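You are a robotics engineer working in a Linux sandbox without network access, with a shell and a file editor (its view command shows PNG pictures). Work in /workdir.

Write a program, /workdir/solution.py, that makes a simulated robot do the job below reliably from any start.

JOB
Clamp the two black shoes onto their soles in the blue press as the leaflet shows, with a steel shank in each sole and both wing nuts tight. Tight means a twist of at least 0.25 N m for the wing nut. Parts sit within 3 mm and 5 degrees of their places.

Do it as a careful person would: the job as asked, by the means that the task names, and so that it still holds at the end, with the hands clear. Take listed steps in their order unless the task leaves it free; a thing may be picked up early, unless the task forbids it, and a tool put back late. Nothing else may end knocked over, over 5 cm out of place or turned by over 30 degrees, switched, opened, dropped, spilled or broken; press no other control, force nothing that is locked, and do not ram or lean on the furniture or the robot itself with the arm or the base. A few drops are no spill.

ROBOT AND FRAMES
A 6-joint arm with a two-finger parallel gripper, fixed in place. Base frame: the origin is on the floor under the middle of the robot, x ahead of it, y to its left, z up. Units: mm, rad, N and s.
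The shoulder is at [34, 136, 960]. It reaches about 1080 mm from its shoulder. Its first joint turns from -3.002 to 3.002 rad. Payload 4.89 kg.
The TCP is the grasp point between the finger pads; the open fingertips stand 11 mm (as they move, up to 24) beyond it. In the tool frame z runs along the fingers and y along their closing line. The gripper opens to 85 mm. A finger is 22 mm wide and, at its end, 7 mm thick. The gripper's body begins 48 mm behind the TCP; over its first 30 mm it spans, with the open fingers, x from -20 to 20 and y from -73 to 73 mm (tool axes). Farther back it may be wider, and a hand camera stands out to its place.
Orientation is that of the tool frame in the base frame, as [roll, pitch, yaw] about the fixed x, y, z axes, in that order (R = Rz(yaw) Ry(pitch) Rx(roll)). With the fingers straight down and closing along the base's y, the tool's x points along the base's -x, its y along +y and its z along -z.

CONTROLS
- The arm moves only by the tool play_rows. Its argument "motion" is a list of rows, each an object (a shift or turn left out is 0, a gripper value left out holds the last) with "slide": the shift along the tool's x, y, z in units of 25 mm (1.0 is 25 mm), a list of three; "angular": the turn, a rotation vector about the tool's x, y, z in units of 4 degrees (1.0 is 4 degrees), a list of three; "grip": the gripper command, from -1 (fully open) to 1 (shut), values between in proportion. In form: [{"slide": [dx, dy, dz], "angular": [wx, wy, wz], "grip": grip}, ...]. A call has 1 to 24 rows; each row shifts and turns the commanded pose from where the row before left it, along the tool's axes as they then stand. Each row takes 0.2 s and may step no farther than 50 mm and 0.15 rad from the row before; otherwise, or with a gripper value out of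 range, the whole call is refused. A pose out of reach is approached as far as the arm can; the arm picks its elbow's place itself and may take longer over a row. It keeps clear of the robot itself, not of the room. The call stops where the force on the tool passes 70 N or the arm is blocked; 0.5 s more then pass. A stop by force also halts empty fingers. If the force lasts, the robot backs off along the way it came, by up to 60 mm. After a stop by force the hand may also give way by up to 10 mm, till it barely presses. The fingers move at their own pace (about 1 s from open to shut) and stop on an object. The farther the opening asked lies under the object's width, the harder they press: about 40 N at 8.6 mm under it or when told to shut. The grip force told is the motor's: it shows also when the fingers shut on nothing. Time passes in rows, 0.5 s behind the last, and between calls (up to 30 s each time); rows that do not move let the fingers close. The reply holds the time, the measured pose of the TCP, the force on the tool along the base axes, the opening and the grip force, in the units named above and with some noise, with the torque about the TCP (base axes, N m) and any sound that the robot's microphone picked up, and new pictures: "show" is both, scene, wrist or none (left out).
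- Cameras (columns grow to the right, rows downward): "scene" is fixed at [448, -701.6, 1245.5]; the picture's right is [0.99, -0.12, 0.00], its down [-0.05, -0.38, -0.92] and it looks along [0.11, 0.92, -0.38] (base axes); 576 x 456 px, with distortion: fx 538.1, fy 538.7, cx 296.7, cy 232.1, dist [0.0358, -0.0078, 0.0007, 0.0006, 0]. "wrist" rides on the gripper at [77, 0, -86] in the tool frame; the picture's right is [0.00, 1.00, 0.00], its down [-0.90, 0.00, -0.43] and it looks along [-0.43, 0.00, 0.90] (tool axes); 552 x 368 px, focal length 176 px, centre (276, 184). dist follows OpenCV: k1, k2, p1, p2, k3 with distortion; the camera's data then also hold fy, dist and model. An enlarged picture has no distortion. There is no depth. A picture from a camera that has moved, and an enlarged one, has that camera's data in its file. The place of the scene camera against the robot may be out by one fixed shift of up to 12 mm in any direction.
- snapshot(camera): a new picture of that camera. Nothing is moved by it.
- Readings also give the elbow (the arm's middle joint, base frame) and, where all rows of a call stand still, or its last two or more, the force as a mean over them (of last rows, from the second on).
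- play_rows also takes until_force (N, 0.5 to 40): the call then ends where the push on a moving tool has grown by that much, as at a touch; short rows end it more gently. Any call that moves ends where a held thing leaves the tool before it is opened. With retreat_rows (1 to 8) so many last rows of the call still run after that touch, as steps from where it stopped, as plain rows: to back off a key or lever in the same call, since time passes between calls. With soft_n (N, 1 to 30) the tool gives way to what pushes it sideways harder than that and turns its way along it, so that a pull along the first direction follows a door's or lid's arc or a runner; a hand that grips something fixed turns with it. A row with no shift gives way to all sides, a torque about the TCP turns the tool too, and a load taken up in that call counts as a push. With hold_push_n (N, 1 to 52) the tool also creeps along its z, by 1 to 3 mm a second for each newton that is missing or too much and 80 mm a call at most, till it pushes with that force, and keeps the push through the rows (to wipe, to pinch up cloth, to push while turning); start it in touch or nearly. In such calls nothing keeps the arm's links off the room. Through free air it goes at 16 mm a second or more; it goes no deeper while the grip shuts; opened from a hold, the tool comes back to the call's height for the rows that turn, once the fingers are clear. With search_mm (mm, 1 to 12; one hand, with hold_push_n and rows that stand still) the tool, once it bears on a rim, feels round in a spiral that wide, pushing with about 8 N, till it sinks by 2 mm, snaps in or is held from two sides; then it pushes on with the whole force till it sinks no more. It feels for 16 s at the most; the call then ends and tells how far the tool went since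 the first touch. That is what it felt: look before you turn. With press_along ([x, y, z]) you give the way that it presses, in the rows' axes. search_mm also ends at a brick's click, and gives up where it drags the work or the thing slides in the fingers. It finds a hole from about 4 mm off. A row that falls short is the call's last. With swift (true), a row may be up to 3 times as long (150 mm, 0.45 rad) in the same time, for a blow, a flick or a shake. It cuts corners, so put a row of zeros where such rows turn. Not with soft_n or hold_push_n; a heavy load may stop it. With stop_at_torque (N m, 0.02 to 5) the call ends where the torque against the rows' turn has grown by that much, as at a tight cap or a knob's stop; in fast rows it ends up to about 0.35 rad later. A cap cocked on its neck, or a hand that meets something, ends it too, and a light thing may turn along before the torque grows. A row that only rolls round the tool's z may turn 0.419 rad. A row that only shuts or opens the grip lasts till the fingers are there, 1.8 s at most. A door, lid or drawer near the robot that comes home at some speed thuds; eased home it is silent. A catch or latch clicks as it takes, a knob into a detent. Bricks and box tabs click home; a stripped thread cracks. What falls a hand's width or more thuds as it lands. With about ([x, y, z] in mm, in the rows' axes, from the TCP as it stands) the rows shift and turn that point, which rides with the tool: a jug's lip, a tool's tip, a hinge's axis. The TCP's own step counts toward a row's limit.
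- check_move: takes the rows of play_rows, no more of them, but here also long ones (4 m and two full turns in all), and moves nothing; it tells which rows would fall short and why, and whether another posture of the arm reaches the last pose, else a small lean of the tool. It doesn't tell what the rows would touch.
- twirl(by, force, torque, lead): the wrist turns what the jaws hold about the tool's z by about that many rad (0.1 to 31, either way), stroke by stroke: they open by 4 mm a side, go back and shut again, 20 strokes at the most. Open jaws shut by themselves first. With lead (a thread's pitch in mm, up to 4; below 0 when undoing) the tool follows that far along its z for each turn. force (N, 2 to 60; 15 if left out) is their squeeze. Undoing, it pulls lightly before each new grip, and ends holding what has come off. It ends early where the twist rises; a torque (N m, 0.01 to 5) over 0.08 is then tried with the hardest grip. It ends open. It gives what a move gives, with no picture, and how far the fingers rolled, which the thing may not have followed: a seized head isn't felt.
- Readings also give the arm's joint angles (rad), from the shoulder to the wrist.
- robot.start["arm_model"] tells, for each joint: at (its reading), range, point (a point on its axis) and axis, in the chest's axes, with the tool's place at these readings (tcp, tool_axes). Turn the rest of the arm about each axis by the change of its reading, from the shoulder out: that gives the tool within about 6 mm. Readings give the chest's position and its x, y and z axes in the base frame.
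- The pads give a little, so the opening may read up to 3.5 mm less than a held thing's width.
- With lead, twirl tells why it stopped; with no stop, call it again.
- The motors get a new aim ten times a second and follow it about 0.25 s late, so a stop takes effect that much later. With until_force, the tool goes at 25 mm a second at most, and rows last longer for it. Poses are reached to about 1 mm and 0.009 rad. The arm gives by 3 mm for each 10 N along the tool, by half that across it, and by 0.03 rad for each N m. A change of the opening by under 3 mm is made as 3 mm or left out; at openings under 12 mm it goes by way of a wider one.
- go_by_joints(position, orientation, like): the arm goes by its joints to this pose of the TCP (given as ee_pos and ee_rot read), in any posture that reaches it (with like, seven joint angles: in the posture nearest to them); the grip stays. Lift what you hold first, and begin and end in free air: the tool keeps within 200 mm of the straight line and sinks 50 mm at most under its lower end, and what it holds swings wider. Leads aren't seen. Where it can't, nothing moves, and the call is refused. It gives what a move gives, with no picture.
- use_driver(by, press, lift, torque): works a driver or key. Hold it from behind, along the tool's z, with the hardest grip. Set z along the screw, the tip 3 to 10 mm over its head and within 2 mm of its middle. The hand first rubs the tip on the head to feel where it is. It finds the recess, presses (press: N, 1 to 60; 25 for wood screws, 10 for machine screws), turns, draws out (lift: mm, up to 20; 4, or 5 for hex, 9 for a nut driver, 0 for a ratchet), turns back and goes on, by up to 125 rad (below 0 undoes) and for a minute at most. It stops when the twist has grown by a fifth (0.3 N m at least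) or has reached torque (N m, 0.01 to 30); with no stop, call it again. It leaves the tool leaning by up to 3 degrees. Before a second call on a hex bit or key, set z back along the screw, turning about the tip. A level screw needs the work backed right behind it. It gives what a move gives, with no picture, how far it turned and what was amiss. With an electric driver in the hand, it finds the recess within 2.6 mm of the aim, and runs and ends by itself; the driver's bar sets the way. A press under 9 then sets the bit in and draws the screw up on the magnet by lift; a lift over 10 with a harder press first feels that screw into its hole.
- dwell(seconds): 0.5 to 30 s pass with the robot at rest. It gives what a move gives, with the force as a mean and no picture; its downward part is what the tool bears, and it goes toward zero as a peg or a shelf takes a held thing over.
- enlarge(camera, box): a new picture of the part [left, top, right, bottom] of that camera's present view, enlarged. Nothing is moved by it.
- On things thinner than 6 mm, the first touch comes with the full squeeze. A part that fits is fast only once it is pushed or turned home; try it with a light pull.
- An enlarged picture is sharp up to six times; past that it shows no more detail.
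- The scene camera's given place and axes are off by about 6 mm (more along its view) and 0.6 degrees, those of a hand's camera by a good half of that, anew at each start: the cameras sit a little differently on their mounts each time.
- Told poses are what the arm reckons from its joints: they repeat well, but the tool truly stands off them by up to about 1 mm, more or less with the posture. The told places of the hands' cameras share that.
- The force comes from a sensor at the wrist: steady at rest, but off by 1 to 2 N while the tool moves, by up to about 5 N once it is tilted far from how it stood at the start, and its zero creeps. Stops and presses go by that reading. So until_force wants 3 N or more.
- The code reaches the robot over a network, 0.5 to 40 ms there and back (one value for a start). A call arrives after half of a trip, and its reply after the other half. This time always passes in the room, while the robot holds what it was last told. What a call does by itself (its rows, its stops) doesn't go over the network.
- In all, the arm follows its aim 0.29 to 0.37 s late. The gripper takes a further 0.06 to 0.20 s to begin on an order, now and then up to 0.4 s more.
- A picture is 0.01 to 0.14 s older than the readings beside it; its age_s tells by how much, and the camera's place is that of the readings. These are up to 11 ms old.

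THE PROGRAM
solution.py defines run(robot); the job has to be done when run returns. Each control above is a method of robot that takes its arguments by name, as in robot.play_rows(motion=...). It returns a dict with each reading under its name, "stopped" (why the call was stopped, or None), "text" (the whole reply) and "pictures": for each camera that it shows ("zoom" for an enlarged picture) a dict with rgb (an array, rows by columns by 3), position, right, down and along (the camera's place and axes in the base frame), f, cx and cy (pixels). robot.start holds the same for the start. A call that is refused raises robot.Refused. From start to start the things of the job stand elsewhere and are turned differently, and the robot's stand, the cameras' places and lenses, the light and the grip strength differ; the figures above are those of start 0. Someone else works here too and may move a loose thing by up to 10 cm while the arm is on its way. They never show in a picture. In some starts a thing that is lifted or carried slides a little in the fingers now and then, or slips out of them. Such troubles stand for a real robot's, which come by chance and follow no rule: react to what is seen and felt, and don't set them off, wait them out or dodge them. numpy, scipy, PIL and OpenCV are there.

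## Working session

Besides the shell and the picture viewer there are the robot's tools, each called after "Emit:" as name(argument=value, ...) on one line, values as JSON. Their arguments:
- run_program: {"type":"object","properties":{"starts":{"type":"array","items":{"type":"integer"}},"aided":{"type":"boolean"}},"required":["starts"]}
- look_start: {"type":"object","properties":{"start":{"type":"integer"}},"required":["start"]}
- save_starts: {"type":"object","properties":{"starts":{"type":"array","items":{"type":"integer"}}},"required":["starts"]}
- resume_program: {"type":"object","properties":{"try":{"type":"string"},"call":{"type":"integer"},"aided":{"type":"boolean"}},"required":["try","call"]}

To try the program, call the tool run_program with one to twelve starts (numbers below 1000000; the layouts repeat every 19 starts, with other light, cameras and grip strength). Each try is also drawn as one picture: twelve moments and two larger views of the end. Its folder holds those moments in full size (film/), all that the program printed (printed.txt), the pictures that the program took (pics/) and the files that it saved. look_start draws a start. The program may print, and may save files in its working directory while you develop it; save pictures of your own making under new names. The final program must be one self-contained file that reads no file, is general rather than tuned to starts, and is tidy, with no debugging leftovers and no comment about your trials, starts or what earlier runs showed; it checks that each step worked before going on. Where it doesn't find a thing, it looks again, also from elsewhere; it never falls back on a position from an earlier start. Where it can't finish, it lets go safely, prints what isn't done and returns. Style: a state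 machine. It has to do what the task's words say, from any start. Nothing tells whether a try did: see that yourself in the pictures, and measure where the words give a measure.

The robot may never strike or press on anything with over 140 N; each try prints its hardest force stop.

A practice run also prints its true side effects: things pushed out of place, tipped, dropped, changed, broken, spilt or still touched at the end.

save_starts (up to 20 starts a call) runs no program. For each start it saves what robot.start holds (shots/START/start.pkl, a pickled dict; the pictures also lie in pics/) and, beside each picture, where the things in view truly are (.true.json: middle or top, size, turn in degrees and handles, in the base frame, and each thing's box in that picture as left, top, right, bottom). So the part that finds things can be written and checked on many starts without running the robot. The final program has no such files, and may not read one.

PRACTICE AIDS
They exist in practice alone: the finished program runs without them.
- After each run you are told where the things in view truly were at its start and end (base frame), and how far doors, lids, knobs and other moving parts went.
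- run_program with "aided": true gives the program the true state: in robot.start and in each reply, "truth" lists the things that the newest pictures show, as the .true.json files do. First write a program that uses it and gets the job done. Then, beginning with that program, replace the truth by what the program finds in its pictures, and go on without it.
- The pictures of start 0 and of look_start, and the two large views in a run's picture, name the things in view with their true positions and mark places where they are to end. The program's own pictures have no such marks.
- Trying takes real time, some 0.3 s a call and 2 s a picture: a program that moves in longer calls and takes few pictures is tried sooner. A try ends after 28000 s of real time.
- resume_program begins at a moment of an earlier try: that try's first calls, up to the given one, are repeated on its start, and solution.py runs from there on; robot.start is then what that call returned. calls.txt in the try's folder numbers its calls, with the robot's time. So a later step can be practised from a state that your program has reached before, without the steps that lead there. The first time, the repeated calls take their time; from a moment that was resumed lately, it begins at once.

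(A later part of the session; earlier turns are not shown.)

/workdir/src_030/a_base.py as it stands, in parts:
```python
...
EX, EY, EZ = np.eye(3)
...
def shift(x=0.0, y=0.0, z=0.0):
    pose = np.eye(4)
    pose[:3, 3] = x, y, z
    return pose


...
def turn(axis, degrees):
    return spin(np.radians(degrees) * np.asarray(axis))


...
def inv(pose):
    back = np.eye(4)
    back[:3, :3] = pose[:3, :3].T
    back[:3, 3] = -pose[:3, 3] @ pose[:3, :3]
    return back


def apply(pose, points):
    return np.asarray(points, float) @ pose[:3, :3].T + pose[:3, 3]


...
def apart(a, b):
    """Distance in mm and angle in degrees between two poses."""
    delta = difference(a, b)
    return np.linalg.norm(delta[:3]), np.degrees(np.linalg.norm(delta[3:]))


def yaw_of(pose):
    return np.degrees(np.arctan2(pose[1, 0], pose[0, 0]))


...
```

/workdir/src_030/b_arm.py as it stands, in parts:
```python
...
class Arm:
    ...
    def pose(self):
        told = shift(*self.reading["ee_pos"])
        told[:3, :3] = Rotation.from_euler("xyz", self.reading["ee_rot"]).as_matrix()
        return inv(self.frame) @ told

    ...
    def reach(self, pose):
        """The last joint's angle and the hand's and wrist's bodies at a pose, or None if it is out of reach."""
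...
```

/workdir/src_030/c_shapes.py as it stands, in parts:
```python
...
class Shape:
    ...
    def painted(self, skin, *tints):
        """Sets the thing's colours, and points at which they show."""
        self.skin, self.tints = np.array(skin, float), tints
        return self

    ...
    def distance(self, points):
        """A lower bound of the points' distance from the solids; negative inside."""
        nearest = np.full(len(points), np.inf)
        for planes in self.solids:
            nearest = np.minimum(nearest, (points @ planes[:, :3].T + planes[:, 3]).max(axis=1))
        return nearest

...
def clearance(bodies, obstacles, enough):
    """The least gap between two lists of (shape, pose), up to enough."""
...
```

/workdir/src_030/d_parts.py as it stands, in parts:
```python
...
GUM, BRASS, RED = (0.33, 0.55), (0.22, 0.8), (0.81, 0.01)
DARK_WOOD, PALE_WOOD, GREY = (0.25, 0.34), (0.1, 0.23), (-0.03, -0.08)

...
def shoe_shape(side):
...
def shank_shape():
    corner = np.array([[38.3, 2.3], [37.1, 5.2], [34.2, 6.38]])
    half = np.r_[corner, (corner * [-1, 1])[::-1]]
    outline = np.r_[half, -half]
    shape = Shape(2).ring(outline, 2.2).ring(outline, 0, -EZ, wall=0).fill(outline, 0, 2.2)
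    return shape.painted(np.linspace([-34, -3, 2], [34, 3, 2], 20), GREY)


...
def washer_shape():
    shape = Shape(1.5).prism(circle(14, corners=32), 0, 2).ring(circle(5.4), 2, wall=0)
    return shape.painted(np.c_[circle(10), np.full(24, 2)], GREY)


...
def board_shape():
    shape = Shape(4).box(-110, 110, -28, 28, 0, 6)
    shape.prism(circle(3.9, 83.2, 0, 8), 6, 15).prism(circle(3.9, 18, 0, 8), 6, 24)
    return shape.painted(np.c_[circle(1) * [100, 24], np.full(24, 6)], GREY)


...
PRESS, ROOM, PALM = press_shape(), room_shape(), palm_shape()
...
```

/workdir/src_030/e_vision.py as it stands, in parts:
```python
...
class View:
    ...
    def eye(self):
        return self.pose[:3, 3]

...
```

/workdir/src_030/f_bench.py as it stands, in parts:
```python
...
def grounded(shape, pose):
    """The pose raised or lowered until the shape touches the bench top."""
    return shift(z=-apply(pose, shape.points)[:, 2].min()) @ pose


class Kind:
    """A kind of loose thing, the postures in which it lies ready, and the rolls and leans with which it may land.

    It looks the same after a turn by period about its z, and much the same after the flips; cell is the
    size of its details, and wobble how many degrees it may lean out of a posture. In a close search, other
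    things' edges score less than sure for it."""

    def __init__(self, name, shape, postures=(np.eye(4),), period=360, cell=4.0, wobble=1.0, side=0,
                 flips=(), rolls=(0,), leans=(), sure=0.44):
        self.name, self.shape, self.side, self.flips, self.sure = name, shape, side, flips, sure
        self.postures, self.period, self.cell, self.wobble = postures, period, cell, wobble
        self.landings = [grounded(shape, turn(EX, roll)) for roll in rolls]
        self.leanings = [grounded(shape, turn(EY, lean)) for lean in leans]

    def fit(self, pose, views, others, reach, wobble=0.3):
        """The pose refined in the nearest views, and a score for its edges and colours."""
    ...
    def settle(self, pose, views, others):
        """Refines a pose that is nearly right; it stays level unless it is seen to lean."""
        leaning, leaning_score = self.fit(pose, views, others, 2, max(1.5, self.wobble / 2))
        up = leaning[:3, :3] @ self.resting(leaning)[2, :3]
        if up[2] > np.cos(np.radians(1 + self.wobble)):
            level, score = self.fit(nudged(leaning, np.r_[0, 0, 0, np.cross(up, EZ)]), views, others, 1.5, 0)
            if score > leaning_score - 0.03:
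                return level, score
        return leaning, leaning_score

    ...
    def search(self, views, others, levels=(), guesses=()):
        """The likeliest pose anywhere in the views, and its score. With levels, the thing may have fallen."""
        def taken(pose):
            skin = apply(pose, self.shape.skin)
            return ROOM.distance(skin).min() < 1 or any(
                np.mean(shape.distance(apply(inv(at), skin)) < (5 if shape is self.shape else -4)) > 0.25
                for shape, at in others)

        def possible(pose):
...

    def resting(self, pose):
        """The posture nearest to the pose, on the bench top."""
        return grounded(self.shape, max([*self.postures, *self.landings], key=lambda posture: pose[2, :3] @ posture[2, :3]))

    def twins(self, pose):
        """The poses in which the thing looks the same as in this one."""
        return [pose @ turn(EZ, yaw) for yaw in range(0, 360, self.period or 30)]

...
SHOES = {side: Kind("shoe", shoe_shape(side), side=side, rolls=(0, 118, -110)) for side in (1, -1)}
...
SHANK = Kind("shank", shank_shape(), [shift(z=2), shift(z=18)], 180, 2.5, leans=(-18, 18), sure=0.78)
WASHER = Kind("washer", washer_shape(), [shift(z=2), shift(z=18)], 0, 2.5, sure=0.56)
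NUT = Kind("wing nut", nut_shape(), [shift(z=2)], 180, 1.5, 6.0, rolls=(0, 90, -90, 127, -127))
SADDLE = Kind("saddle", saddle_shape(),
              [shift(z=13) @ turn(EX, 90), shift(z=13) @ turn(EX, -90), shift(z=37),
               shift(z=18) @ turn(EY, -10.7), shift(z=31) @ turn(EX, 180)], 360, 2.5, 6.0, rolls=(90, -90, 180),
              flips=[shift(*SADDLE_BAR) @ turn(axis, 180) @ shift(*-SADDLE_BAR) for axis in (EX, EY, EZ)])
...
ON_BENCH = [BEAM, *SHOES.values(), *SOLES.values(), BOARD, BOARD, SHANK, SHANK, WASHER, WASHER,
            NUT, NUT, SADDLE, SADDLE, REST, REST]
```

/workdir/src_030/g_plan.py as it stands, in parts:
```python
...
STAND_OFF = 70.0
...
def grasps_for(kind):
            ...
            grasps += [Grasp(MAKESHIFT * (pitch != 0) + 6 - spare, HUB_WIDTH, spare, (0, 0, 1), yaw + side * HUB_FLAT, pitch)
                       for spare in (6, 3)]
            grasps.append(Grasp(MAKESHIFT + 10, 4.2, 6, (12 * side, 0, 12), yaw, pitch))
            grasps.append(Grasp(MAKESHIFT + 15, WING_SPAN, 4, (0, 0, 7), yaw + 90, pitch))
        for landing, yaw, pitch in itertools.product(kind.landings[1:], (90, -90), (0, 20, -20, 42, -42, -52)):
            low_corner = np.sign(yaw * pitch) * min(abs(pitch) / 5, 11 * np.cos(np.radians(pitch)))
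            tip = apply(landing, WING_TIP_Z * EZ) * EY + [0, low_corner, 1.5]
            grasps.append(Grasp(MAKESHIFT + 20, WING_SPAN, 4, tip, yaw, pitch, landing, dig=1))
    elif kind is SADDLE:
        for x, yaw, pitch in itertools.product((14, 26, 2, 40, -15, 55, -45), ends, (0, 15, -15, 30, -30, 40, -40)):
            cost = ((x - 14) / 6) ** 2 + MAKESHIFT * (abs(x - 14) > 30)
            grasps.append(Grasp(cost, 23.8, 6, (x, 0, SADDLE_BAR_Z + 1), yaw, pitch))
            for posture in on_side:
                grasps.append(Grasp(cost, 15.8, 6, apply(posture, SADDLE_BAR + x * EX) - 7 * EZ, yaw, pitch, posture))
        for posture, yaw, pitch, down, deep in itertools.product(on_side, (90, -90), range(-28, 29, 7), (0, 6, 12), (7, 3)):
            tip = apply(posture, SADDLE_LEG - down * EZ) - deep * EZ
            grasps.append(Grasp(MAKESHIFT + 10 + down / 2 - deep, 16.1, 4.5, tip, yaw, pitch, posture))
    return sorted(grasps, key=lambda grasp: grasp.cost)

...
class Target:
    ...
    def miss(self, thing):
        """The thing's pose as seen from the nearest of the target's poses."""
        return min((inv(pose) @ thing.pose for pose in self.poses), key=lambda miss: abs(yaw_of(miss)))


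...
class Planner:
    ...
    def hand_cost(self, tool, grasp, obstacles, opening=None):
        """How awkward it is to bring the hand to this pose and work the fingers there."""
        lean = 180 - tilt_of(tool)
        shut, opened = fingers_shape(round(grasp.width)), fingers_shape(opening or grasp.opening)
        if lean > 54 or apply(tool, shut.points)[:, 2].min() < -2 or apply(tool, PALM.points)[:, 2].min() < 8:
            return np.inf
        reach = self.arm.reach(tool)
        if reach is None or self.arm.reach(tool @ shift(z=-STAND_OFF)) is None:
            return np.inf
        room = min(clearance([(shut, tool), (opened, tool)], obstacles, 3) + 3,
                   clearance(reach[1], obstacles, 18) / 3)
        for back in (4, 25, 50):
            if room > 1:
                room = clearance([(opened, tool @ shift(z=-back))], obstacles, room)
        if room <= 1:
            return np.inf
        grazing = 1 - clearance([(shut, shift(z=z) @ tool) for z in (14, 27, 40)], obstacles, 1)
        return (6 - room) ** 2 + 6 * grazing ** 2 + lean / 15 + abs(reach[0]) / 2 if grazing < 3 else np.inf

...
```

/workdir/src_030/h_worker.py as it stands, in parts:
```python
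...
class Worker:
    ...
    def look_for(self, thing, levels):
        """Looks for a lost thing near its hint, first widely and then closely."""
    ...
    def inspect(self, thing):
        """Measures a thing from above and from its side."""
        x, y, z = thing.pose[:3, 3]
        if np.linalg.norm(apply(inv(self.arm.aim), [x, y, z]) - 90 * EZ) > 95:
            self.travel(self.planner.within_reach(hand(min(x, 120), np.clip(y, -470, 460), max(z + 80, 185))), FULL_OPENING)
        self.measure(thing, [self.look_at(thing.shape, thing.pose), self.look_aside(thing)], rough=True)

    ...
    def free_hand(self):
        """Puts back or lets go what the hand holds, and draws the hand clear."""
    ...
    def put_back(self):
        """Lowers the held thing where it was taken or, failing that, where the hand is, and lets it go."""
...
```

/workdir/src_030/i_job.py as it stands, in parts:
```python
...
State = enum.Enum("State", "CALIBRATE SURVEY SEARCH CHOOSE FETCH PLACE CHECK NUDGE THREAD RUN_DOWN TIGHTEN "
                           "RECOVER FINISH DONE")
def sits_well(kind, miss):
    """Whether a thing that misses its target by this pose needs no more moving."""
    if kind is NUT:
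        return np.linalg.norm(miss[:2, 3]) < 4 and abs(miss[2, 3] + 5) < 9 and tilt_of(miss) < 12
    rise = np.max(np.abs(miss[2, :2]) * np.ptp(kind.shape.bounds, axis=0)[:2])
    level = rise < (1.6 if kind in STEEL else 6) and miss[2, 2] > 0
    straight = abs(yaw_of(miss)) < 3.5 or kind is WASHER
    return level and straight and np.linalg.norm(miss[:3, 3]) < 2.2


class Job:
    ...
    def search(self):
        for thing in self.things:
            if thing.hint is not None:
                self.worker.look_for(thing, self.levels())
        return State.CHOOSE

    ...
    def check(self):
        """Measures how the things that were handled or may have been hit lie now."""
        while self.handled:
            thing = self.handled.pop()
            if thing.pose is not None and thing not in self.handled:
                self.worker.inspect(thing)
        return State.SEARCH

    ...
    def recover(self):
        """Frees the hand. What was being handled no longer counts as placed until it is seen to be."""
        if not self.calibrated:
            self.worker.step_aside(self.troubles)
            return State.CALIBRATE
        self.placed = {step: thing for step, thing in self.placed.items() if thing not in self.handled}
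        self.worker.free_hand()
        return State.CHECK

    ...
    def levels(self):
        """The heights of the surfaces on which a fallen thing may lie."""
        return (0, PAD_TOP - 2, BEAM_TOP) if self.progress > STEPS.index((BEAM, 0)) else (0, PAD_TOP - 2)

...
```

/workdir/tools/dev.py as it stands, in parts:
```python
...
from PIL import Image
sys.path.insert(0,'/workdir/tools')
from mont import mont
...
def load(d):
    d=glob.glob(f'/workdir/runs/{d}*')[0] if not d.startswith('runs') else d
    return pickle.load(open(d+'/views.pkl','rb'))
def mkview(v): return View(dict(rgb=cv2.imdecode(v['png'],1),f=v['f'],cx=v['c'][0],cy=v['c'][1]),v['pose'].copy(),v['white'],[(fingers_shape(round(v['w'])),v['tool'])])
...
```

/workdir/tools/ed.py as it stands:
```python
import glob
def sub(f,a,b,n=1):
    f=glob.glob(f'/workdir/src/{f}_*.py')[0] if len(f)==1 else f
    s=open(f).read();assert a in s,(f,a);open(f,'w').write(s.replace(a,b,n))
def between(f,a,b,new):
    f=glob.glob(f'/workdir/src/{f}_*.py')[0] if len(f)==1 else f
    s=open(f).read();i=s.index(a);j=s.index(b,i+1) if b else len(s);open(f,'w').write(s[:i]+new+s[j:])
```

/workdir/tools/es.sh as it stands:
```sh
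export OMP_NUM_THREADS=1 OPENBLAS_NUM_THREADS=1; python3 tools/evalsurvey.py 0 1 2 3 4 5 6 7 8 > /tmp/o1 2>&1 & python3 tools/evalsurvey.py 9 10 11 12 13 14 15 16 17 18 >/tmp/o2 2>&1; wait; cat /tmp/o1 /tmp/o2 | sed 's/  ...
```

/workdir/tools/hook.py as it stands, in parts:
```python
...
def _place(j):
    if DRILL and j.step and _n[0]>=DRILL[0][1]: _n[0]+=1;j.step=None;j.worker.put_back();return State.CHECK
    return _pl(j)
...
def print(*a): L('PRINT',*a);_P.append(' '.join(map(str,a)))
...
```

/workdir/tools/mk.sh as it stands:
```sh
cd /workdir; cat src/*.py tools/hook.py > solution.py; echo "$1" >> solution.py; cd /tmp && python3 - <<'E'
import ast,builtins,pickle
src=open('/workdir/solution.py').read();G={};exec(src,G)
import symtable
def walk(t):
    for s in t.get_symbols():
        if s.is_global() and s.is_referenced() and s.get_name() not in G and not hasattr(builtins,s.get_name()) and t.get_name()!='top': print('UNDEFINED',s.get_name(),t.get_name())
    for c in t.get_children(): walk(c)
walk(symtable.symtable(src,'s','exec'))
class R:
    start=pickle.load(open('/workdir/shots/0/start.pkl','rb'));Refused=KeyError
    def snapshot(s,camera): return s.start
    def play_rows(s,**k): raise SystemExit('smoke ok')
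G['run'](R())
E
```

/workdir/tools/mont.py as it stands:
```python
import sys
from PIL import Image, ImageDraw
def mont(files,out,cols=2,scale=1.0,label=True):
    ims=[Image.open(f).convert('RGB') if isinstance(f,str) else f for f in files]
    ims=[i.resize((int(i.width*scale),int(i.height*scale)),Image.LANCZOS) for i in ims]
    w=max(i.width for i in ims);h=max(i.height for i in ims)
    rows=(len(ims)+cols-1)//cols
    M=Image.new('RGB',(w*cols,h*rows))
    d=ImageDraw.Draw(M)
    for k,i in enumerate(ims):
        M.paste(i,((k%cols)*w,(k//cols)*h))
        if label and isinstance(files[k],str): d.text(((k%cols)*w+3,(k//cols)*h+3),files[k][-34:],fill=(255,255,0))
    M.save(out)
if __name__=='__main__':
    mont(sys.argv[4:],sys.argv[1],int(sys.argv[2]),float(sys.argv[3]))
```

```bash
cd /workdir && cat > /tmp/e.py <<'E'
import sys;sys.path.insert(0,'/workdir/tools')
from ed import *
sub('d','DARK_WOOD, PALE_WOOD, GREY = (0.25, 0.34), (0.1, 0.23), (-0.03, -0.08)','DARK_WOOD, PALE_WOOD, GREY, SILVER = (0.25, 0.34), (0.1, 0.23), (-0.03, -0.08), (-0.012, -0.042)')
sub('d','[34, 3, 2], 20), GREY)','[34, 3, 2], 20), SILVER)')
sub('d','np.full(24, 2)], GREY)','np.full(24, 2)], SILVER)')
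sub('f','''            return ROOM.distance(skin).min() < 1 or any(
                np.mean(shape.distance(apply(inv(at), skin)) < (5 if shape is self.shape else -4)) > 0.25
                for shape, at in others)
''','''            depths = {self.shape: 5, ROOM: 1}
            return any(np.mean(shape.distance(apply(inv(at), skin)) < depths.get(shape, -4)) > 0.25
                       for shape, at in others)
''')
sub('g','''        reach = self.arm.reach(tool)
        if reach is None or self.arm.reach(tool @ shift(z=-STAND_OFF)) is None:
''','''        reach, backed = self.arm.reach(tool), self.arm.reach(tool @ shift(z=-STAND_OFF))
        if reach is None or backed is None:
''')
sub('g','clearance(reach[1], obstacles, 18) / 3','clearance(reach[1] + backed[1], obstacles, 18) / 3')
sub('f','''flips=(), rolls=(0,), leans=(), sure=0.44):''','''flips=(), rolls=(0,), slope=0.0, leans=(), sure=0.44):''')
sub('f','''[grounded(shape, turn(EX, roll)) for roll in rolls]''','''[grounded(shape, turn(EX, roll) if roll else turn(EY, slope)) for roll in rolls]''')
sub('f','''and the rolls and leans with which it may land.
''','''and the rolls and leans with which it may land.
    Upright on the bench top, it stands at the slope.
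''')
sub('f','rolls=(90, -90, 180),','rolls=(0, 90, -90, 180), slope=-10.7,')
between('f','    def resting(','    def twins','''    def resting(self, pose, postures=()):
        """Of these postures and those in which the thing lies on the bench top, the nearest to the pose."""
        return max([*postures, *self.landings], key=lambda posture: pose[2, :3] @ posture[2, :3])

''')
sub('f','self.resting(leaning)[2, :3]','self.resting(leaning, self.postures)[2, :3]')
sub('i','''    straight = abs(yaw_of(miss))''','''    if kind is SADDLE:
        return level and abs(yaw_of(miss)) < 1.6 and abs(miss[2, 3]) < 2.5 and np.linalg.norm(miss[:2, 3]) < 4.5
    straight = abs(yaw_of(miss))''')
sub('i','''        """Measures how the things that were handled or may have been hit lie now."""
''','''        """Measures how the things that were handled or may have been hit lie now."""
        self.search()
''')
E
python3 /tmp/e.py; cat > /tmp/t.py <<'E'
exec(open('/workdir/tools/dev.py').read())
import re
alt={s:Kind("shoe",shoe_shape(s).painted(SHOES[s].shape.skin,SILVER,PALE_WOOD),side=s) for s in (1,-1)}
for d in sorted(glob.glob('runs/030*')):
    V,F=load(d);o=[];n=0
    for l in open(d+'/log.txt'):
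        m=re.search(r'#(\d+) (settle|search) (washer|shoe) .* s=([0-9.]+) (.*)',l)
        if not m or int(l.split()[0])<40 or 'None' in l: continue
        nm,si,T,ids=F[int(m[1])];k=ON_BENCH[si]
        if T[2,3]<(100 if nm=='washer' else 25) or abs(T[1,3])>120 or len(o)>14: continue
        oth=[(PRESS,np.eye(4)),(ROOM,np.eye(4))]+[(kk.shape,t) for kk,t in zip(ON_BENCH,V[ids[-1]]['things']) if t is not None and apart(t,T)[0]>4]
        vs=[mkview(V[i]) for i in ids[-2:]]
        o.append(f"{nm[0]}{m[4][2:]}>{(alt[k.side] if k.side else k).fit(T,vs,oth,1.5)[1]*100:.0f}")
    print(d[-3:],*o)
E
python3 /tmp/t.py; bash tools/es.sh | cut -c1-200
```

```text
209 s57>60 s58>57 w37>59 w58>80 w51>70 w65>81 w64>80 w50>70 w61>0 w59>80 w49>68 w59>81 w60>80 w50>69 w42>65
210 s63>64 s60>62 w72>74 w73>74
211 s66>67 s66>62 w50>67 w42>52
212 s67>69 s71>72 w72>72 w73>75
213 s69>70 s69>66 w67>73 w62>72
214 s64>0 s74>76 s72>74 s73>77 s66>68 s60>62 s33>34
215 s66>69 s72>73 s71>72 s69>70 w73>73 w72>73
216 s63>64 s66>68 w75>75 w72>73
217 s58>59 s60>62 w71>71 w68>69
218 s67>68 s68>71
0 28s bea 84 sho 85 sho 74 sol 82 sol 80 boa 79 boa 75 sha 96 sha 90 was 96 was 87 win 78 win 68 sad 82 sad 80 res 82 res 79
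1 35s bea 67 sho 72 sho 79 sol 72 sol 83 boa 73 boa 65 sha 96 sha 83 was 95 was 85 win 78 win 72 <<[-63 251 12] [ 0. -1. -5.] 0 -0>> sad 80 sad 65 res 84 res 71
2 29s bea 81 sho 79 sho 75 sol 79 sol 80 boa 72 boa 72 sha 95 sha 91 was 94 was 92 win 77 win 73 sad 74 sad 71 res 83 res 80
3 33s bea 76 sho 72 sho 73 sol 70 sol 75 boa 72 boa 71 sha 92 sha 89 was 93 was 88 win 71 win 68 sad 73 sad 71 res 78 res 75
4 32s bea 79 sho 81 sho 79 sol 83 sol 83 boa 73 boa 72 sha 95 sha 85 was 94 was 89 win 77 win 68 sad 80 sad 77 res 85 res 79
5 31s bea 74 sho 77 sho 65 sol 81 sol 78 boa 75 boa 73 sha 88 sha 81 was 88 was 73 win 76 win 76 sad 78 sad 72 res 78 res 77
6 29s bea 84 sho 78 sho 77 sol 79 sol 81 boa 70 boa 69 sha 93 sha 93 was 94 was 93 win 74 win 72 sad 80 sad 77 res 84 res 77
7 34s bea 74 sho 74 sho 77 sol 80 sol 81 boa 73 boa 71 sha 95 sha 86 was 94 was 86 win 78 win 72 sad 73 sad 70 res 81 res 78
8 30s bea 82 sho 80 sho 74 sol 79 sol 81 boa 76 boa 68 sha 89 sha 81 was 89 was 78 win 76 win 72 sad 46 sad 46 res 79 res 77
9 28s bea 76 sho 71 sho 69 sol 76 sol 75 boa 72 boa 67 sha 91 sha 88 was 92 was 90 win 70 win 66 sad 76 sad 66 res 81 res 74
10 30s bea 77 sho 79 sho 75 sol 74 sol 78 boa 75 boa 70 sha 94 sha 94 was 94 was 94 win 72 win 72 sad 81 sad 77 res 80 res 78
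11 28s bea 82 sho 81 sho 77 sol 80 sol 81 boa 71 boa 69 sha 96 sha 92 was 95 was 93 win 76 win 75 sad 87 sad 70 res 82 res 71
12 28s bea 80 sho 80 sho 79 sol 80 sol 81 boa 71 boa 71 sha 96 sha 95 was 95 was 95 win 71 win 71 sad 83 sad 79 res 73 res 71
13 31s bea 77 sho 78 sho 82 sol 74 sol 77 boa 70 boa 70 sha 94 sha 92 was 94 was 93 win 76 win 68 sad 77 sad 75 res 79 rest NONE
14 30s bea 80 sho 80 sho 78 sol 79 sol 81 boa 72 boa 70 sha 95 sha 92 was 94 was 91 win 79 win 69 sad 81 sad 77 res 82 res 71
15 29s bea 82 sho 80 sho 77 sol 80 sol 80 boa 67 boa 67 sha 96 sha 95 was 94 was 94 win 80 win 72 sad 82 sad 76 res 83 res 74
16 28s bea 80 sho 79 sho 76 sol 83 sol 83 boa 73 boa 71 sha 96 sha 95 was 95 was 95 win 79 win 76 sad 84 sad 70 res 84 res 72
17 29s bea 83 sho 81 sho 77 sol 81 sol 81 boa 71 boa 70 sha 96 sha 95 was 95 was 93 win 76 win 72 sad 84 sad 81 res 73 res 72
18 32s bea 80 sho 83 sho 70 sol 79 sol 79 boa 67 boa 65 sha 95 sha 91 was 93 was 90 win 74 win 74 sad 82 sad 67 res 78 res 77
```

```bash
cd /workdir && cat > /tmp/e.py <<'E'
import sys;sys.path.insert(0,'/workdir/tools')
from ed import *
sub('d','GREY, SILVER = (0.25, 0.34), (0.1, 0.23), (-0.03, -0.08), (-0.012, -0.042)','GREY = (0.25, 0.34), (0.1, 0.23), (-0.012, -0.042)')
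sub('d','SILVER','GREY',9)
sub('f','sure=0.56','sure=0.5')
sub('i','''        self.search()
''','')
sub('i','''                self.worker.look_for(thing, self.levels())
        return State.CHOOSE''','''                self.worker.look_for(thing, self.levels())
        return State.CHECK''')
sub('i','''                self.worker.inspect(thing)
        return State.SEARCH''','''                self.worker.inspect(thing)
        return State.CHOOSE''')
sub('i','''        self.worker.free_hand()
        return State.CHECK''','''        self.worker.free_hand()
        return State.SEARCH''')
sub('/workdir/tools/hook.py','j.worker.put_back();return State.CHECK','j.worker.put_back();return State.SEARCH')
E
python3 /tmp/e.py; bash tools/es.sh | awk '{print $1,$5,$6,$8,$13,$14,$16}' | tr '\n' ';'; OMP_NUM_THREADS=1 python3 tools/pl.py | grep -E "^(0|9|10) |FAIL|shoePARK" | cut -c1-300 ; bash tools/mk.sh
```

```text
0 sho 86 70 boa 72 65;1 sho 72 79 boa 64 60;2 sho 80 76 boa 65 60;3 sho 73 74 boa 68 57;4 sho 81 77 boa 64 61;5 sho 79 65 boa 76 74;6 sho 78 77 boa 63 53;7 sho 74 77 boa 67 64;8 sho 81 73 boa 63 59;9 sho 71 70 boa 65 55;10 sho 79 75 boa 70 62;11 sho 81 77 boa 64 61;12 sho 80 80 boa 60 58;13 sho 78 82 boa 65 63;14 sho 80 78 boa 62 56;15 sho 80 77 boa 60 57;16 sho 80 77 boa 64 59;17 sho 81 76 boa 60 57;18 sho 84 64 boa 68 52;0 33s wingPARK x-1 0,14,-58>-180 0,14,-23 | shoe x-23 1,-28,5>50 0,-28,2 | saddPARK x76 0,-15,78>380 0,-14,-90 | saddROLL x14 0,0,180>441 45,0,0 | saddPARK x76 0,-6,98>-380 0,0,-90 | saddROLL x14 0,0,0>-457 45,0,-176
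9 21s sole x-48 -1,-12,6>50 0,-12,4 | wingPARK x0 0,0,-88>-180 0,0,22 | saddROLL x12 -2,12,164>488 46,11,2 | saddROLL x14 0,0,69>-441 45,0,180 | wingPARK x14 0,14,90>-220 0,14,0
10 32s wingPARK x-0 -4,-12,94>460 0,0,-22 | shoe x-23 1,-28,5>50 0,-28,2 | shoePARK x-14 0,14,-1>-320 0,14,0 | saddPARK x76 0,-15,82>360 0,-14,90 | saddROLL x12 0,15,0>441 46,10,11 | saddROLL x14 -6,0,-76>-441 -45,0,0
UNDEFINED _rng _travel
UNDEFINED _rng callsmoke ok
```

```bash
cd /workdir && cat > /tmp/e.py <<'E'
import sys;sys.path.insert(0,'/workdir/tools')
from ed import *
sub('d','GREY = (0.25, 0.34), (0.1, 0.23), (-0.012, -0.042)','GREY, SLATE = (0.25, 0.34), (0.1, 0.23), (-0.012, -0.042), (-0.035, -0.09)')
sub('d','np.full(24, 6)], GREY)','np.full(24, 6)], SLATE)')
E
python3 /tmp/e.py; bash tools/mk.sh
```

```text
UNDEFINED _rng _travel
UNDEFINED _rng callsmoke ok
```

Emit:
run_program(starts=[219,220,221,222,223,224,225,226,227,237], aided=true)

```text
start 219: the program ran to its end; ended at 1636 s after 997 calls; force stops 0; side effects: none; picture: runs/031_start219/film.png
truly, at the start (base frame, mm): left gum cup sole middle [341.0, 687.0, 746.0], turned 45.0 degrees; left black shoe without sole middle [264.0, 764.0, 777.0], turned 48.0 degrees; press saddle middle [160.0, 846.0, 752.0], turned -143.0 degrees; steel shank middle [130.0, 666.0, 759.0], turned -45.0 degrees; press washer middle [190.0, 606.0, 759.0], turned -45.0 degrees; right gum cup sole middle [705.0, 323.0, 746.0], turned 45.0 degrees; right black shoe without sole middle [793.0, 262.0, 777.0], turned 45.0 degrees; press saddle middle [873.0, 182.0, 756.0], turned -31.0 degrees; steel shank middle [583.0, 192.0, 759.0], turned -47.0 degrees; press washer middle [640.0, 130.0, 759.0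], turned -47.0 degrees; press beam middle [349.0, 580.0, 749.0], turned 45.0 degrees; wing nut middle [309.0, 664.0, 757.0], turned -18.0 degrees; wing nut middle [538.0, 267.0, 751.0], turned -43.0 degrees; right hardware board middle [628.0, 143.0, 752.0], turned -47.0 degrees
truly, at the end (base frame, mm): left gum cup sole middle [443.0, 494.0, 768.0], turned 45.0 degrees; left black shoe without sole middle [443.0, 494.0, 806.0], turned 45.0 degrees; press saddle middle [442.0, 493.0, 828.0], turned 45.0 degrees; press washer middle [381.0, 527.0, 878.0], turned -67.0 degrees; right gum cup sole middle [511.0, 425.0, 768.0], turned 45.0 degrees; right black shoe without sole middle [511.0, 426.0, 806.0], turned 45.0 degrees; press saddle middle [511.0, 425.0, 828.0], turned 45.0 degrees; press washer middle [546.0, 364.0, 878.0], turned -7.0 degrees; press beam middle [464.0, 445.0, 868.0], turned -45.0 degrees; wing nut middle [546.0, 364.0, 891.0], turned -50.0 degrees; wing nut middle [381.0, 528.0, 891.0], turned 127.0 degrees; leaflet middle [638.0, 620.0, 873.0], turned -45.0 degrees; right hardware board middle [628.0, 143.0, 752.0], turned -47.0 degrees; right saddle rest middle [817.0, 166.0, 766.0], turned 45.0 degrees
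truly, parts that move: heel end flap of the upper turns from 110 (shut) to 0 (open) degrees: -0 at the start, -0 to -0 on the way, -0 at the end; far heel flap of the upper turns from 110 (shut) to 0 (open) degrees: -0 at the start, -0 to -0 on the way, -0 at the end
9 Done.

start 220: the program ran to its end; ended at 1366 s after 803 calls; force stops 0; side effects: none; picture: runs/031_start220/film.png
truly, at the start (base frame, mm): left gum cup sole middle [341.0, 617.0, 746.0], turned 45.0 degrees; left black shoe without sole middle [266.0, 691.0, 777.0], turned 45.0 degrees; press saddle middle [163.0, 751.0, 777.0], turned 65.0 degrees; steel shank middle [130.0, 595.0, 759.0], turned -45.0 degrees; press washer middle [190.0, 536.0, 759.0], turned -45.0 degrees; right gum cup sole middle [705.0, 253.0, 746.0], turned 45.0 degrees; right black shoe without sole middle [779.0, 179.0, 777.0], turned 44.0 degrees; press saddle middle [806.0, 37.0, 759.0], turned 139.0 degrees; steel shank middle [572.0, 139.0, 759.0], turned -49.0 degrees; press washer middle [627.0, 75.0, 759.0], turned -49.0 degrees; press beam middle [342.0, 500.0, 749.0], turned 46.0 degrees; wing nut middle [206.0, 483.0, 759.0], turned 80.0 degrees; wing nut middle [501.0, 200.0, 751.0], turned -5.0 degrees; right hardware board middle [615.0, 89.0, 752.0], turned -49.0 degrees; near heel flap of the upper middle [853.0, -113.0, 806.0], turned to -0.0 degrees (shut 110.0, open 0.0)
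truly, at the end (base frame, mm): left gum cup sole middle [443.0, 424.0, 768.0], turned 45.0 degrees; left black shoe without sole middle [443.0, 424.0, 806.0], turned 45.0 degrees; press saddle middle [442.0, 424.0, 828.0], turned 45.0 degrees; press washer middle [381.0, 457.0, 878.0], turned -68.0 degrees; right gum cup sole middle [512.0, 354.0, 768.0], turned 46.0 degrees; right black shoe without sole middle [512.0, 353.0, 806.0], turned 46.0 degrees; press saddle middle [514.0, 350.0, 828.0], turned 44.0 degrees; press washer middle [545.0, 293.0, 878.0], turned -19.0 degrees; press beam middle [464.0, 375.0, 868.0], turned -45.0 degrees; wing nut middle [381.0, 457.0, 891.0], turned 132.0 degrees; wing nut middle [546.0, 293.0, 891.0], turned -50.0 degrees; leaflet middle [638.0, 550.0, 873.0], turned -45.0 degrees; right hardware board middle [615.0, 89.0, 752.0], turned -49.0 degrees; right saddle rest middle [817.0, 95.0, 766.0], turned 45.0 degrees
truly, parts that move: near heel flap of the upper turns from 110 (shut) to 0 (open) degrees: -0 at the start, -0 to -0 on the way, -0 at the end; far heel flap of the upper turns from 110 (shut) to 0 (open) degrees: -0 at the start, -0 to -0 on the way, -0 at the end; heel end flap of the upper turns from 110 (shut) to 0 (open) degrees: -0 at the start, -0 to -0 on the way, -0 at the end
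9 Done.

start 221: the program ran to its end; ended at 1439 s after 807 calls; force stops 0; side effects: none; picture: runs/031_start221/film.png
truly, at the start (base frame, mm): left gum cup sole middle [412.0, 617.0, 746.0], turned 45.0 degrees; left black shoe without sole middle [337.0, 700.0, 777.0], turned 48.0 degrees; press saddle middle [268.0, 751.0, 777.0], turned 47.0 degrees; steel shank middle [202.0, 592.0, 759.0], turned -51.0 degrees; press washer middle [256.0, 527.0, 759.0], turned -51.0 degrees; right gum cup sole middle [776.0, 253.0, 746.0], turned 45.0 degrees; right black shoe without sole middle [889.0, 213.0, 777.0], turned 43.0 degrees; press saddle middle [912.0, 69.0, 777.0], turned 51.0 degrees; steel shank middle [632.0, 147.0, 759.0], turned -45.0 degrees; press washer middle [691.0, 87.0, 759.0], turned -45.0 degrees; press beam middle [420.0, 509.0, 749.0], turned 45.0 degrees; wing nut middle [393.0, 624.0, 757.0], turned -166.0 degrees; wing nut middle [818.0, 299.0, 757.0], turned -154.0 degrees; leaflet middle [709.0, 550.0, 873.0], turned -45.0 degrees
truly, at the end (base frame, mm): left gum cup sole middle [514.0, 424.0, 768.0], turned 45.0 degrees; left black shoe without sole middle [514.0, 424.0, 806.0], turned 45.0 degrees; press saddle middle [513.0, 423.0, 828.0], turned 45.0 degrees; press washer middle [452.0, 457.0, 878.0], turned -53.0 degrees; right gum cup sole middle [583.0, 355.0, 768.0], turned 45.0 degrees; right black shoe without sole middle [583.0, 355.0, 806.0], turned 45.0 degrees; press saddle middle [582.0, 354.0, 828.0], turned 45.0 degrees; press washer middle [617.0, 293.0, 878.0], turned -10.0 degrees; press beam middle [535.0, 375.0, 868.0], turned -45.0 degrees; wing nut middle [616.0, 293.0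, 891.0], turned 126.0 degrees; wing nut middle [452.0, 457.0, 891.0], turned -48.0 degrees; leaflet middle [709.0, 550.0, 873.0], turned -45.0 degrees; right hardware board middle [679.0, 100.0, 752.0], turned -45.0 degrees
truly, parts that move: heel end flap of the upper turns from 110 (shut) to 0 (open) degrees: -0 at the start, -0 to -0 on the way, -0 at the end; far heel flap of the upper turns from 110 (shut) to 0 (open) degrees: -0 at the start, -0 to -0 on the way, -0 at the end
7 Done.

start 222: the program ran to its end; ended at 1364 s after 770 calls; force stops 0; side effects: none; picture: runs/031_start222/film.png
truly, at the start (base frame, mm): left gum cup sole middle [376.0, 652.0, 746.0], turned 45.0 degrees; left black shoe without sole middle [352.0, 777.0, 777.0], turned 41.0 degrees; press saddle middle [188.0, 792.0, 756.0], turned -134.0 degrees; steel shank middle [145.0, 620.0, 759.0], turned -43.0 degrees; press washer middle [206.0, 562.0, 759.0], turned -43.0 degrees; right gum cup sole middle [748.0, 288.0, 746.0], turned 44.0 degrees; right black shoe without sole middle [868.0, 261.0, 777.0], turned 44.0 degrees; press saddle middle [876.0, 115.0, 777.0], turned 57.0 degrees; steel shank middle [601.0, 178.0, 759.0], turned -48.0 degrees; press washer middle [657.0, 116.0, 759.0], turned -48.0 degrees; press beam middle [384.0, 545.0, 749.0], turned 45.0 degrees; wing nut middle [354.0, 651.0, 757.0], turned 18.0 degrees; wing nut middle [622.0, 257.0, 751.0], turned -21.0 degrees; right hardware board middle [645.0, 129.0, 752.0], turned -48.0 degrees
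truly, at the end (base frame, mm): left gum cup sole middle [478.0, 459.0, 768.0], turned 44.0 degrees; left black shoe without sole middle [478.0, 458.0, 806.0], turned 44.0 degrees; press saddle middle [476.0, 458.0, 828.0], turned 45.0 degrees; press washer middle [417.0, 492.0, 878.0], turned -69.0 degrees; right gum cup sole middle [547.0, 390.0, 768.0], turned 45.0 degrees; right black shoe without sole middle [548.0, 390.0, 806.0], turned 45.0 degrees; press saddle middle [548.0, 389.0, 828.0], turned 45.0 degrees; press washer middle [581.0, 329.0, 878.0], turned -19.0 degrees; press beam middle [499.0, 410.0, 868.0], turned -45.0 degrees; wing nut middle [417.0, 493.0, 891.0], turned 131.0 degrees; wing nut middle [581.0, 328.0, 891.0], turned 128.0 degrees; leaflet middle [673.0, 585.0, 873.0], turned -45.0 degrees; right hardware board middle [645.0, 129.0, 752.0], turned -48.0 degrees
truly, parts that move: far heel flap of the upper turns from 110 (shut) to 0 (open) degrees: -0 at the start, -0 to -0 on the way, -0 at the end; near heel flap of the upper turns from 110 (shut) to 0 (open) degrees: -0 at the start, -0 to -0 on the way, -0 at the end; heel end flap of the upper turns from 110 (shut) to 0 (open) degrees: -0 at the start, -0 to -0 on the way, -0 at the end
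7 Done.

start 223: the program ran to its end; ended at 885 s after 522 calls; force stops 0; side effects: none; picture: runs/031_start223/film.png
truly, at the start (base frame, mm): left gum cup sole middle [266.0, 694.0, 746.0], turned 46.0 degrees; left black shoe without sole middle [223.0, 797.0, 777.0], turned 44.0 degrees; press saddle middle [40.0, 792.0, 777.0], turned 44.0 degrees; steel shank middle [37.0, 665.0, 759.0], turned -38.0 degrees; press washer middle [103.0, 614.0, 759.0], turned -38.0 degrees; right gum cup sole middle [634.0, 323.0, 746.0], turned 45.0 degrees; right black shoe without sole middle [719.0, 257.0, 777.0], turned 46.0 degrees; press saddle middle [836.0, 186.0, 756.0], turned -125.0 degrees; steel shank middle [509.0, 191.0, 759.0], turned -47.0 degrees; press washer middle [567.0, 130.0, 759.0], turned -47.0 degrees; press beam middle [278.0, 580.0, 749.0], turned 45.0 degrees; wing nut middle [276.0, 714.0, 757.0], turned 123.0 degrees; wing nut middle [504.0, 300.0, 751.0], turned 134.0 degrees; far heel flap of the upper middle [828.0, 3.0, 806.0], turned to -0.0 degrees (shut 110.0, open 0.0); right hardware board middle [554.0, 143.0, 752.0], turned -47.0 degrees; right saddle rest middle [756.0, 177.0, 766.0], turned 45.0 degrees
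truly, at the end (base frame, mm): left gum cup sole middle [373.0, 495.0, 768.0], turned 45.0 degrees; left black shoe without sole middle [373.0, 495.0, 806.0], turned 45.0 degrees; press saddle middle [371.0, 495.0, 828.0], turned 45.0 degrees; press washer middle [103.0, 614.0, 759.0], turned -38.0 degrees; right gum cup sole middle [443.0, 426.0, 768.0], turned 45.0 degrees; right black shoe without sole middle [443.0, 426.0, 806.0], turned 45.0 degrees; press saddle middle [836.0, 186.0, 756.0], turned -125.0 degrees; press beam middle [278.0, 580.0, 749.0], turned 45.0 degrees; wing nut middle [166.0, 869.0, 751.0], turned 135.0 degrees; wing nut middle [504.0, 300.0, 751.0], turned 134.0 degrees; right saddle rest middle [756.0, 177.0, 766.0], turned 45.0 degrees; far heel flap of the upper middle [828.0, 3.0, 806.0], turned to -0.0 degrees (shut 110.0, open 0.0); heel end flap of the upper middle [774.0, 11.0, 804.0], turned to -0.0 degrees (shut 110.0, open 0.0); drilled beech last middle [937.0, 3.0, 795.0], turned -45.0 degrees; far waist flap of the upper middle [889.0, -48.0, 806.0], turned to -0.0 degrees (shut 110.0, open 0.0); far ball flap of the upper middle [926.0, -79.0, 806.0], turned to -0.0 degrees (shut 110.0, open 0.0)
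truly, parts that move: far heel flap of the upper turns from 110 (shut) to 0 (open) degrees: -0 at the start, -0 to -0 on the way, -0 at the end; heel end flap of the upper turns from 110 (shut) to 0 (open) degrees: -0 at the start, -0 to -0 on the way, -0 at the end; far waist flap of the upper turns from 110 (shut) to 0 (open) degrees: -0 at the start, -0 to -0 on the way, -0 at the end; far ball flap of the upper turns from 110 (shut) to 0 (open) degrees: -0 at the start, -0 to -0 on the way, -0 at the end
4 Not done: the right saddle is not in place; the beam is not in place; the left washer is not in plac

start 224: the program ran to its end; ended at 1408 s after 804 calls; force stops 0; side effects: none; picture: runs/031_start224/film.png
truly, at the start (base frame, mm): left gum cup sole middle [363.0, 642.0, 746.0], turned 45.0 degrees; left black shoe without sole middle [322.0, 744.0, 777.0], turned 44.0 degrees; press saddle middle [294.0, 834.0, 777.0], turned 45.0 degrees; steel shank middle [138.0, 630.0, 759.0], turned -42.0 degrees; press washer middle [200.0, 573.0, 759.0], turned -42.0 degrees; right gum cup sole middle [744.0, 288.0, 746.0], turned 45.0 degrees; right black shoe without sole middle [815.0, 213.0, 777.0], turned 45.0 degrees; press saddle middle [978.0, 197.0, 756.0], turned -139.0 degrees; steel shank middle [587.0, 211.0, 759.0], turned -47.0 degrees; press washer middle [644.0, 150.0, 759.0], turned -47.0 degrees; press beam middle [384.0, 545.0, 749.0], turned 45.0 degrees; wing nut middle [172.0, 726.0, 751.0], turned -157.0 degrees; wing nut middle [736.0, 301.0, 758.0], turned 129.0 degrees; right hardware board middle [632.0, 163.0, 752.0], turned -47.0 degrees; right saddle rest middle [852.0, 130.0, 766.0], turned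 45.0 degrees
truly, at the end (base frame, mm): left gum cup sole middle [478.0, 460.0, 768.0], turned 45.0 degrees; left black shoe without sole middle [477.0, 459.0, 806.0], turned 45.0 degrees; press saddle middle [476.0, 459.0, 828.0], turned 45.0 degrees; press washer middle [416.0, 492.0, 878.0], turned -67.0 degrees; right gum cup sole middle [548.0, 390.0, 768.0], turned 45.0 degrees; right black shoe without sole middle [547.0, 390.0, 806.0], turned 46.0 degrees; press saddle middle [548.0, 388.0, 828.0], turned 45.0 degrees; press washer middle [581.0, 328.0, 878.0], turned -53.0 degrees; press beam middle [499.0, 410.0, 868.0], turned -45.0 degrees; wing nut middle [581.0, 328.0, 891.0], turned -54.0 degrees; wing nut middle [417.0, 492.0, 891.0], turned -55.0 degrees; right hardware board middle [632.0, 163.0, 752.0], turned -47.0 degrees; leaflet middle [673.0, 585.0, 873.0], turned -45.0 degrees; right saddle rest middle [852.0, 130.0, 766.0], turned 45.0 degrees
truly, parts that move: far heel flap of the upper turns from 110 (shut) to 0 (open) degrees: -0 at the start, -0 to -0 on the way, -0 at the end; heel end flap of the upper turns from 110 (shut) to 0 (open) degrees: -0 at the start, -0 to -0 on the way, -0 at the end
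8 Done.

start 225: the program ran to its end; ended at 626 s after 384 calls; force stops 0; side effects: none; picture: runs/031_start225/film.png
truly, at the start (base frame, mm): left gum cup sole middle [306.0, 581.0, 746.0], turned 45.0 degrees; left black shoe without sole middle [244.0, 678.0, 777.0], turned 44.0 degrees; press saddle middle [147.0, 751.0, 777.0], turned 53.0 degrees; steel shank middle [95.0, 560.0, 759.0], turned -45.0 degrees; press washer middle [155.0, 500.0, 759.0], turned -45.0 degrees; right gum cup sole middle [670.0, 217.0, 746.0], turned 45.0 degrees; right black shoe without sole middle [750.0, 139.0, 777.0], turned 44.0 degrees; press saddle middle [909.0, 128.0, 752.0], turned 31.0 degrees; steel shank middle [523.0, 110.0, 759.0], turned -45.0 degrees; press washer middle [583.0, 51.0, 759.0], turned -45.0 degrees; press beam middle [314.0, 474.0, 749.0], turned 45.0 degrees; wing nut middle [73.0, 512.0, 751.0], turned -57.0 degrees; wing nut middle [652.0, 137.0, 751.0], turned -135.0 degrees; right hardware board middle [570.0, 64.0, 752.0], turned -45.0 degrees; right saddle rest middle [782.0, 60.0, 766.0], turned 45.0 degrees; far heel flap of the upper middle [863.0, -103.0, 806.0], turned to -0.0 degrees (shut 110.0, open 0.0)
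truly, at the end (base frame, mm): left gum cup sole middle [306.0, 575.0, 746.0], turned 45.0 degrees; left black shoe without sole middle [244.0, 678.0, 777.0], turned 44.0 degrees; press saddle middle [142.0, 750.0, 777.0], turned 45.0 degrees; steel shank middle [95.0, 560.0, 759.0], turned -45.0 degrees; press washer middle [155.0, 500.0, 759.0], turned -45.0 degrees; right gum cup sole middle [125.0, 726.0, 814.0], turned 71.0 degrees; right black shoe without sole middle [750.0, 139.0, 777.0], turned 44.0 degrees; press saddle middle [909.0, 128.0, 752.0], turned 31.0 degrees; steel shank middle [523.0, 110.0, 759.0], turned -45.0 degrees; press washer middle [583.0, 51.0, 759.0], turned -45.0 degrees; press beam middle [314.0, 474.0, 749.0], turned 45.0 degrees; wing nut middle [73.0, 512.0, 751.0], turned -57.0 degrees; wing nut middle [652.0, 137.0, 751.0], turned -135.0 degrees; leaflet middle [617.0, 512.0, 873.0], turned -47.0 degrees; left hardware board middle [142.0, 513.0, 752.0], turned -45.0 degrees
truly, parts that move: far heel flap of the upper turns from 110 (shut) to 0 (open) degrees: -0 at the start, -0 to -0 on the way, -0 at the end; heel end flap of the upper turns from 110 (shut) to 0 (open) degrees: -0 at the start, -0 to -0 on the way, -0 at the end
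15 Not done: the right sole is not in place; the left shank is not in place; the right shank is not in

start 226: the program ran to its end; ended at 1284 s after 757 calls; force stops 0; side effects: none; picture: runs/031_start226/film.png
truly, at the start (base frame, mm): left gum cup sole middle [225.0, 661.0, 746.0], turned 46.0 degrees; left black shoe without sole middle [190.0, 768.0, 777.0], turned 45.0 degrees; press saddle middle [93.0, 824.0, 777.0], turned 32.0 degrees; steel shank middle [7.0, 635.0, 759.0], turned -49.0 degrees; press washer middle [62.0, 572.0, 759.0], turned -49.0 degrees; right gum cup sole middle [599.0, 288.0, 746.0], turned 45.0 degrees; right black shoe without sole middle [673.0, 209.0, 777.0], turned 44.0 degrees; press saddle middle [719.0, 94.0, 777.0], turned 40.0 degrees; steel shank middle [451.0, 179.0, 759.0], turned -44.0 degrees; press washer middle [511.0, 121.0, 759.0], turned -44.0 degrees; press beam middle [243.0, 545.0, 749.0], turned 45.0 degrees; wing nut middle [-60.0, 719.0, 751.0], turned 75.0 degrees; wing nut middle [630.0, 299.0, 757.0], turned -148.0 degrees; far heel flap of the upper middle [792.0, -32.0, 806.0], turned to -0.0 degrees (shut 110.0, open 0.0); right saddle rest middle [720.0, 95.0, 766.0], turned 40.0 degrees; far waist flap of the upper middle [853.0, -84.0, 806.0], turned to -0.0 degrees (shut 110.0, open 0.0)
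truly, at the end (base frame, mm): left gum cup sole middle [337.0, 459.0, 768.0], turned 45.0 degrees; left black shoe without sole middle [337.0, 458.0, 806.0], turned 45.0 degrees; press saddle middle [335.0, 458.0, 828.0], turned 45.0 degrees; press washer middle [275.0, 493.0, 878.0], turned -67.0 degrees; right gum cup sole middle [407.0, 391.0, 768.0], turned 45.0 degrees; right black shoe without sole middle [407.0, 390.0, 806.0], turned 45.0 degrees; press saddle middle [406.0, 389.0, 828.0], turned 45.0 degrees; press washer middle [440.0, 328.0, 878.0], turned -8.0 degrees; press beam middle [357.0, 410.0, 868.0], turned 135.0 degrees; wing nut middle [439.0, 328.0, 891.0], turned 131.0 degrees; wing nut middle [275.0, 492.0, 891.0], turned -51.0 degrees; leaflet middle [532.0, 585.0, 873.0], turned -45.0 degrees; right hardware board middle [498.0, 134.0, 752.0], turned -44.0 degrees
truly, parts that move: far heel flap of the upper turns from 110 (shut) to 0 (open) degrees: -0 at the start, -0 to -0 on the way, -0 at the end; far waist flap of the upper turns from 110 (shut) to 0 (open) degrees: -0 at the start, -0 to -0 on the way, -0 at the end; heel end flap of the upper turns from 110 (shut) to 0 (open) degrees: -0 at the start, -0 to -0 on the way, -0 at the end
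7 Done.

start 227: the program ran to its end; ended at 1476 s after 870 calls; force stops 1, the hardest at 72 N; side effects: none; picture: runs/031_start227/film.png
truly, at the start (base frame, mm): left gum cup sole middle [376.0, 584.0, 746.0], turned 45.0 degrees; left black shoe without sole middle [301.0, 656.0, 777.0], turned 45.0 degrees; press saddle middle [248.0, 767.0, 752.0], turned -176.0 degrees; steel shank middle [146.0, 563.0, 759.0], turned -43.0 degrees; press washer middle [207.0, 505.0, 759.0], turned -43.0 degrees; right gum cup sole middle [740.0, 217.0, 746.0], turned 45.0 degrees; right black shoe without sole middle [815.0, 142.0, 777.0], turned 45.0 degrees; press saddle middle [982.0, 99.0, 753.0], turned -134.0 degrees; steel shank middle [616.0, 78.0, 759.0], turned -44.0 degrees; press washer middle [677.0, 20.0, 759.0], turned -44.0 degrees; press beam middle [378.0, 463.0, 749.0], turned 45.0 degrees; wing nut middle [74.0, 660.0, 751.0], turned 10.0 degrees; wing nut middle [479.0, 155.0, 751.0], turned 86.0 degrees; left hardware board middle [194.0, 518.0, 752.0], turned -43.0 degrees
truly, at the end (base frame, mm): left gum cup sole middle [478.0, 388.0, 768.0], turned 45.0 degrees; left black shoe without sole middle [478.0, 388.0, 806.0], turned 45.0 degrees; press saddle middle [476.0, 387.0, 828.0], turned 45.0 degrees; press washer middle [416.0, 421.0, 878.0], turned -35.0 degrees; right gum cup sole middle [549.0, 320.0, 768.0], turned 45.0 degrees; right black shoe without sole middle [548.0, 320.0, 806.0], turned 45.0 degrees; press saddle middle [548.0, 319.0, 828.0], turned 45.0 degrees; press washer middle [582.0, 258.0, 878.0], turned -10.0 degrees; press beam middle [500.0, 340.0, 868.0], turned -45.0 degrees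; wing nut middle [581.0, 258.0, 891.0], turned -54.0 degrees; wing nut middle [417.0, 422.0, 891.0], turned 131.0 degrees; leaflet middle [673.0, 514.0, 873.0], turned -45.0 degrees; right hardware board middle [664.0, 33.0, 752.0], turned -44.0 degrees
truly, parts that move: far heel flap of the upper turns from 110 (shut) to 0 (open) degrees: -0 at the start, -0 to -0 on the way, -0 at the end; heel end flap of the upper turns from 110 (shut) to 0 (open) degrees: -0 at the start, -0 to -0 on the way, -0 at the end; near heel flap of the upper turns from 110 (shut) to 0 (open) degrees: -0 at the start, -0 to -0 on the way, -0 at the end
8 Done.

start 237: the program ran to its end; ended at 1489 s after 852 calls; force stops 0; side effects: none; picture: runs/031_start237/film.png
truly, at the start (base frame, mm): left gum cup sole middle [643.0, 349.0, 746.0], turned 2.0 degrees; left black shoe without sole middle [627.0, 451.0, 777.0], turned 0.0 degrees; press saddle middle [678.0, 564.0, 757.0], turned -16.0 degrees; steel shank middle [459.0, 495.0, 759.0], turned -92.0 degrees; press washer middle [456.0, 411.0, 759.0], turned -92.0 degrees; right gum cup sole middle [627.0, -170.0, 746.0], turned 0.0 degrees; right black shoe without sole middle [627.0, -276.0, 777.0], turned 0.0 degrees; press saddle middle [568.0, -417.0, 759.0], turned -111.0 degrees; steel shank middle [454.0, -174.0, 759.0], turned -92.0 degrees; press washer middle [451.0, -258.0, 759.0], turned -92.0 degrees; press beam middle [555.0, 265.0, 749.0], turned 0.0 degrees; wing nut middle [421.0, 55.0, 751.0], turned -90.0 degrees; wing nut middle [700.0, -166.0, 757.0], turned 70.0 degrees; left hardware board middle [457.0, 429.0, 752.0], turned -92.0 degrees
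truly, at the end (base frame, mm): left gum cup sole middle [563.0, 136.0, 768.0], turned 0.0 degrees; left black shoe without sole middle [563.0, 136.0, 806.0], turned 0.0 degrees; press saddle middle [561.0, 136.0, 828.0], turned 0.0 degrees; press washer middle [543.0, 204.0, 878.0], turned -122.0 degrees; right gum cup sole middle [563.0, 38.0, 768.0], turned 1.0 degrees; right black shoe without sole middle [562.0, 39.0, 806.0], turned 1.0 degrees; press saddle middle [561.0, 38.0, 828.0], turned 0.0 degrees; press washer middle [542.0, -29.0, 878.0], turned -60.0 degrees; press beam middle [543.0, 88.0, 868.0], turned 90.0 degrees; wing nut middle [543.0, -28.0, 891.0], turned -97.0 degrees; wing nut middle [543.0, 203.0, 891.0], turned -95.0 degrees; leaflet middle [790.0, 87.0, 873.0], turned -90.0 degrees; right hardware board middle [452.0, -240.0, 752.0], turned -92.0 degrees; right saddle rest middle [598.0, -365.0, 766.0], turned -3.0 degrees
truly, parts that move: heel end flap of the upper turns from 110 (shut) to 0 (open) degrees: -0 at the start, -0 to -0 on the way, -0 at the end; far heel flap of the upper turns from 110 (shut) to 0 (open) degrees: -0 at the start, -0 to -0 on the way, -0 at the end
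8 Done.
```

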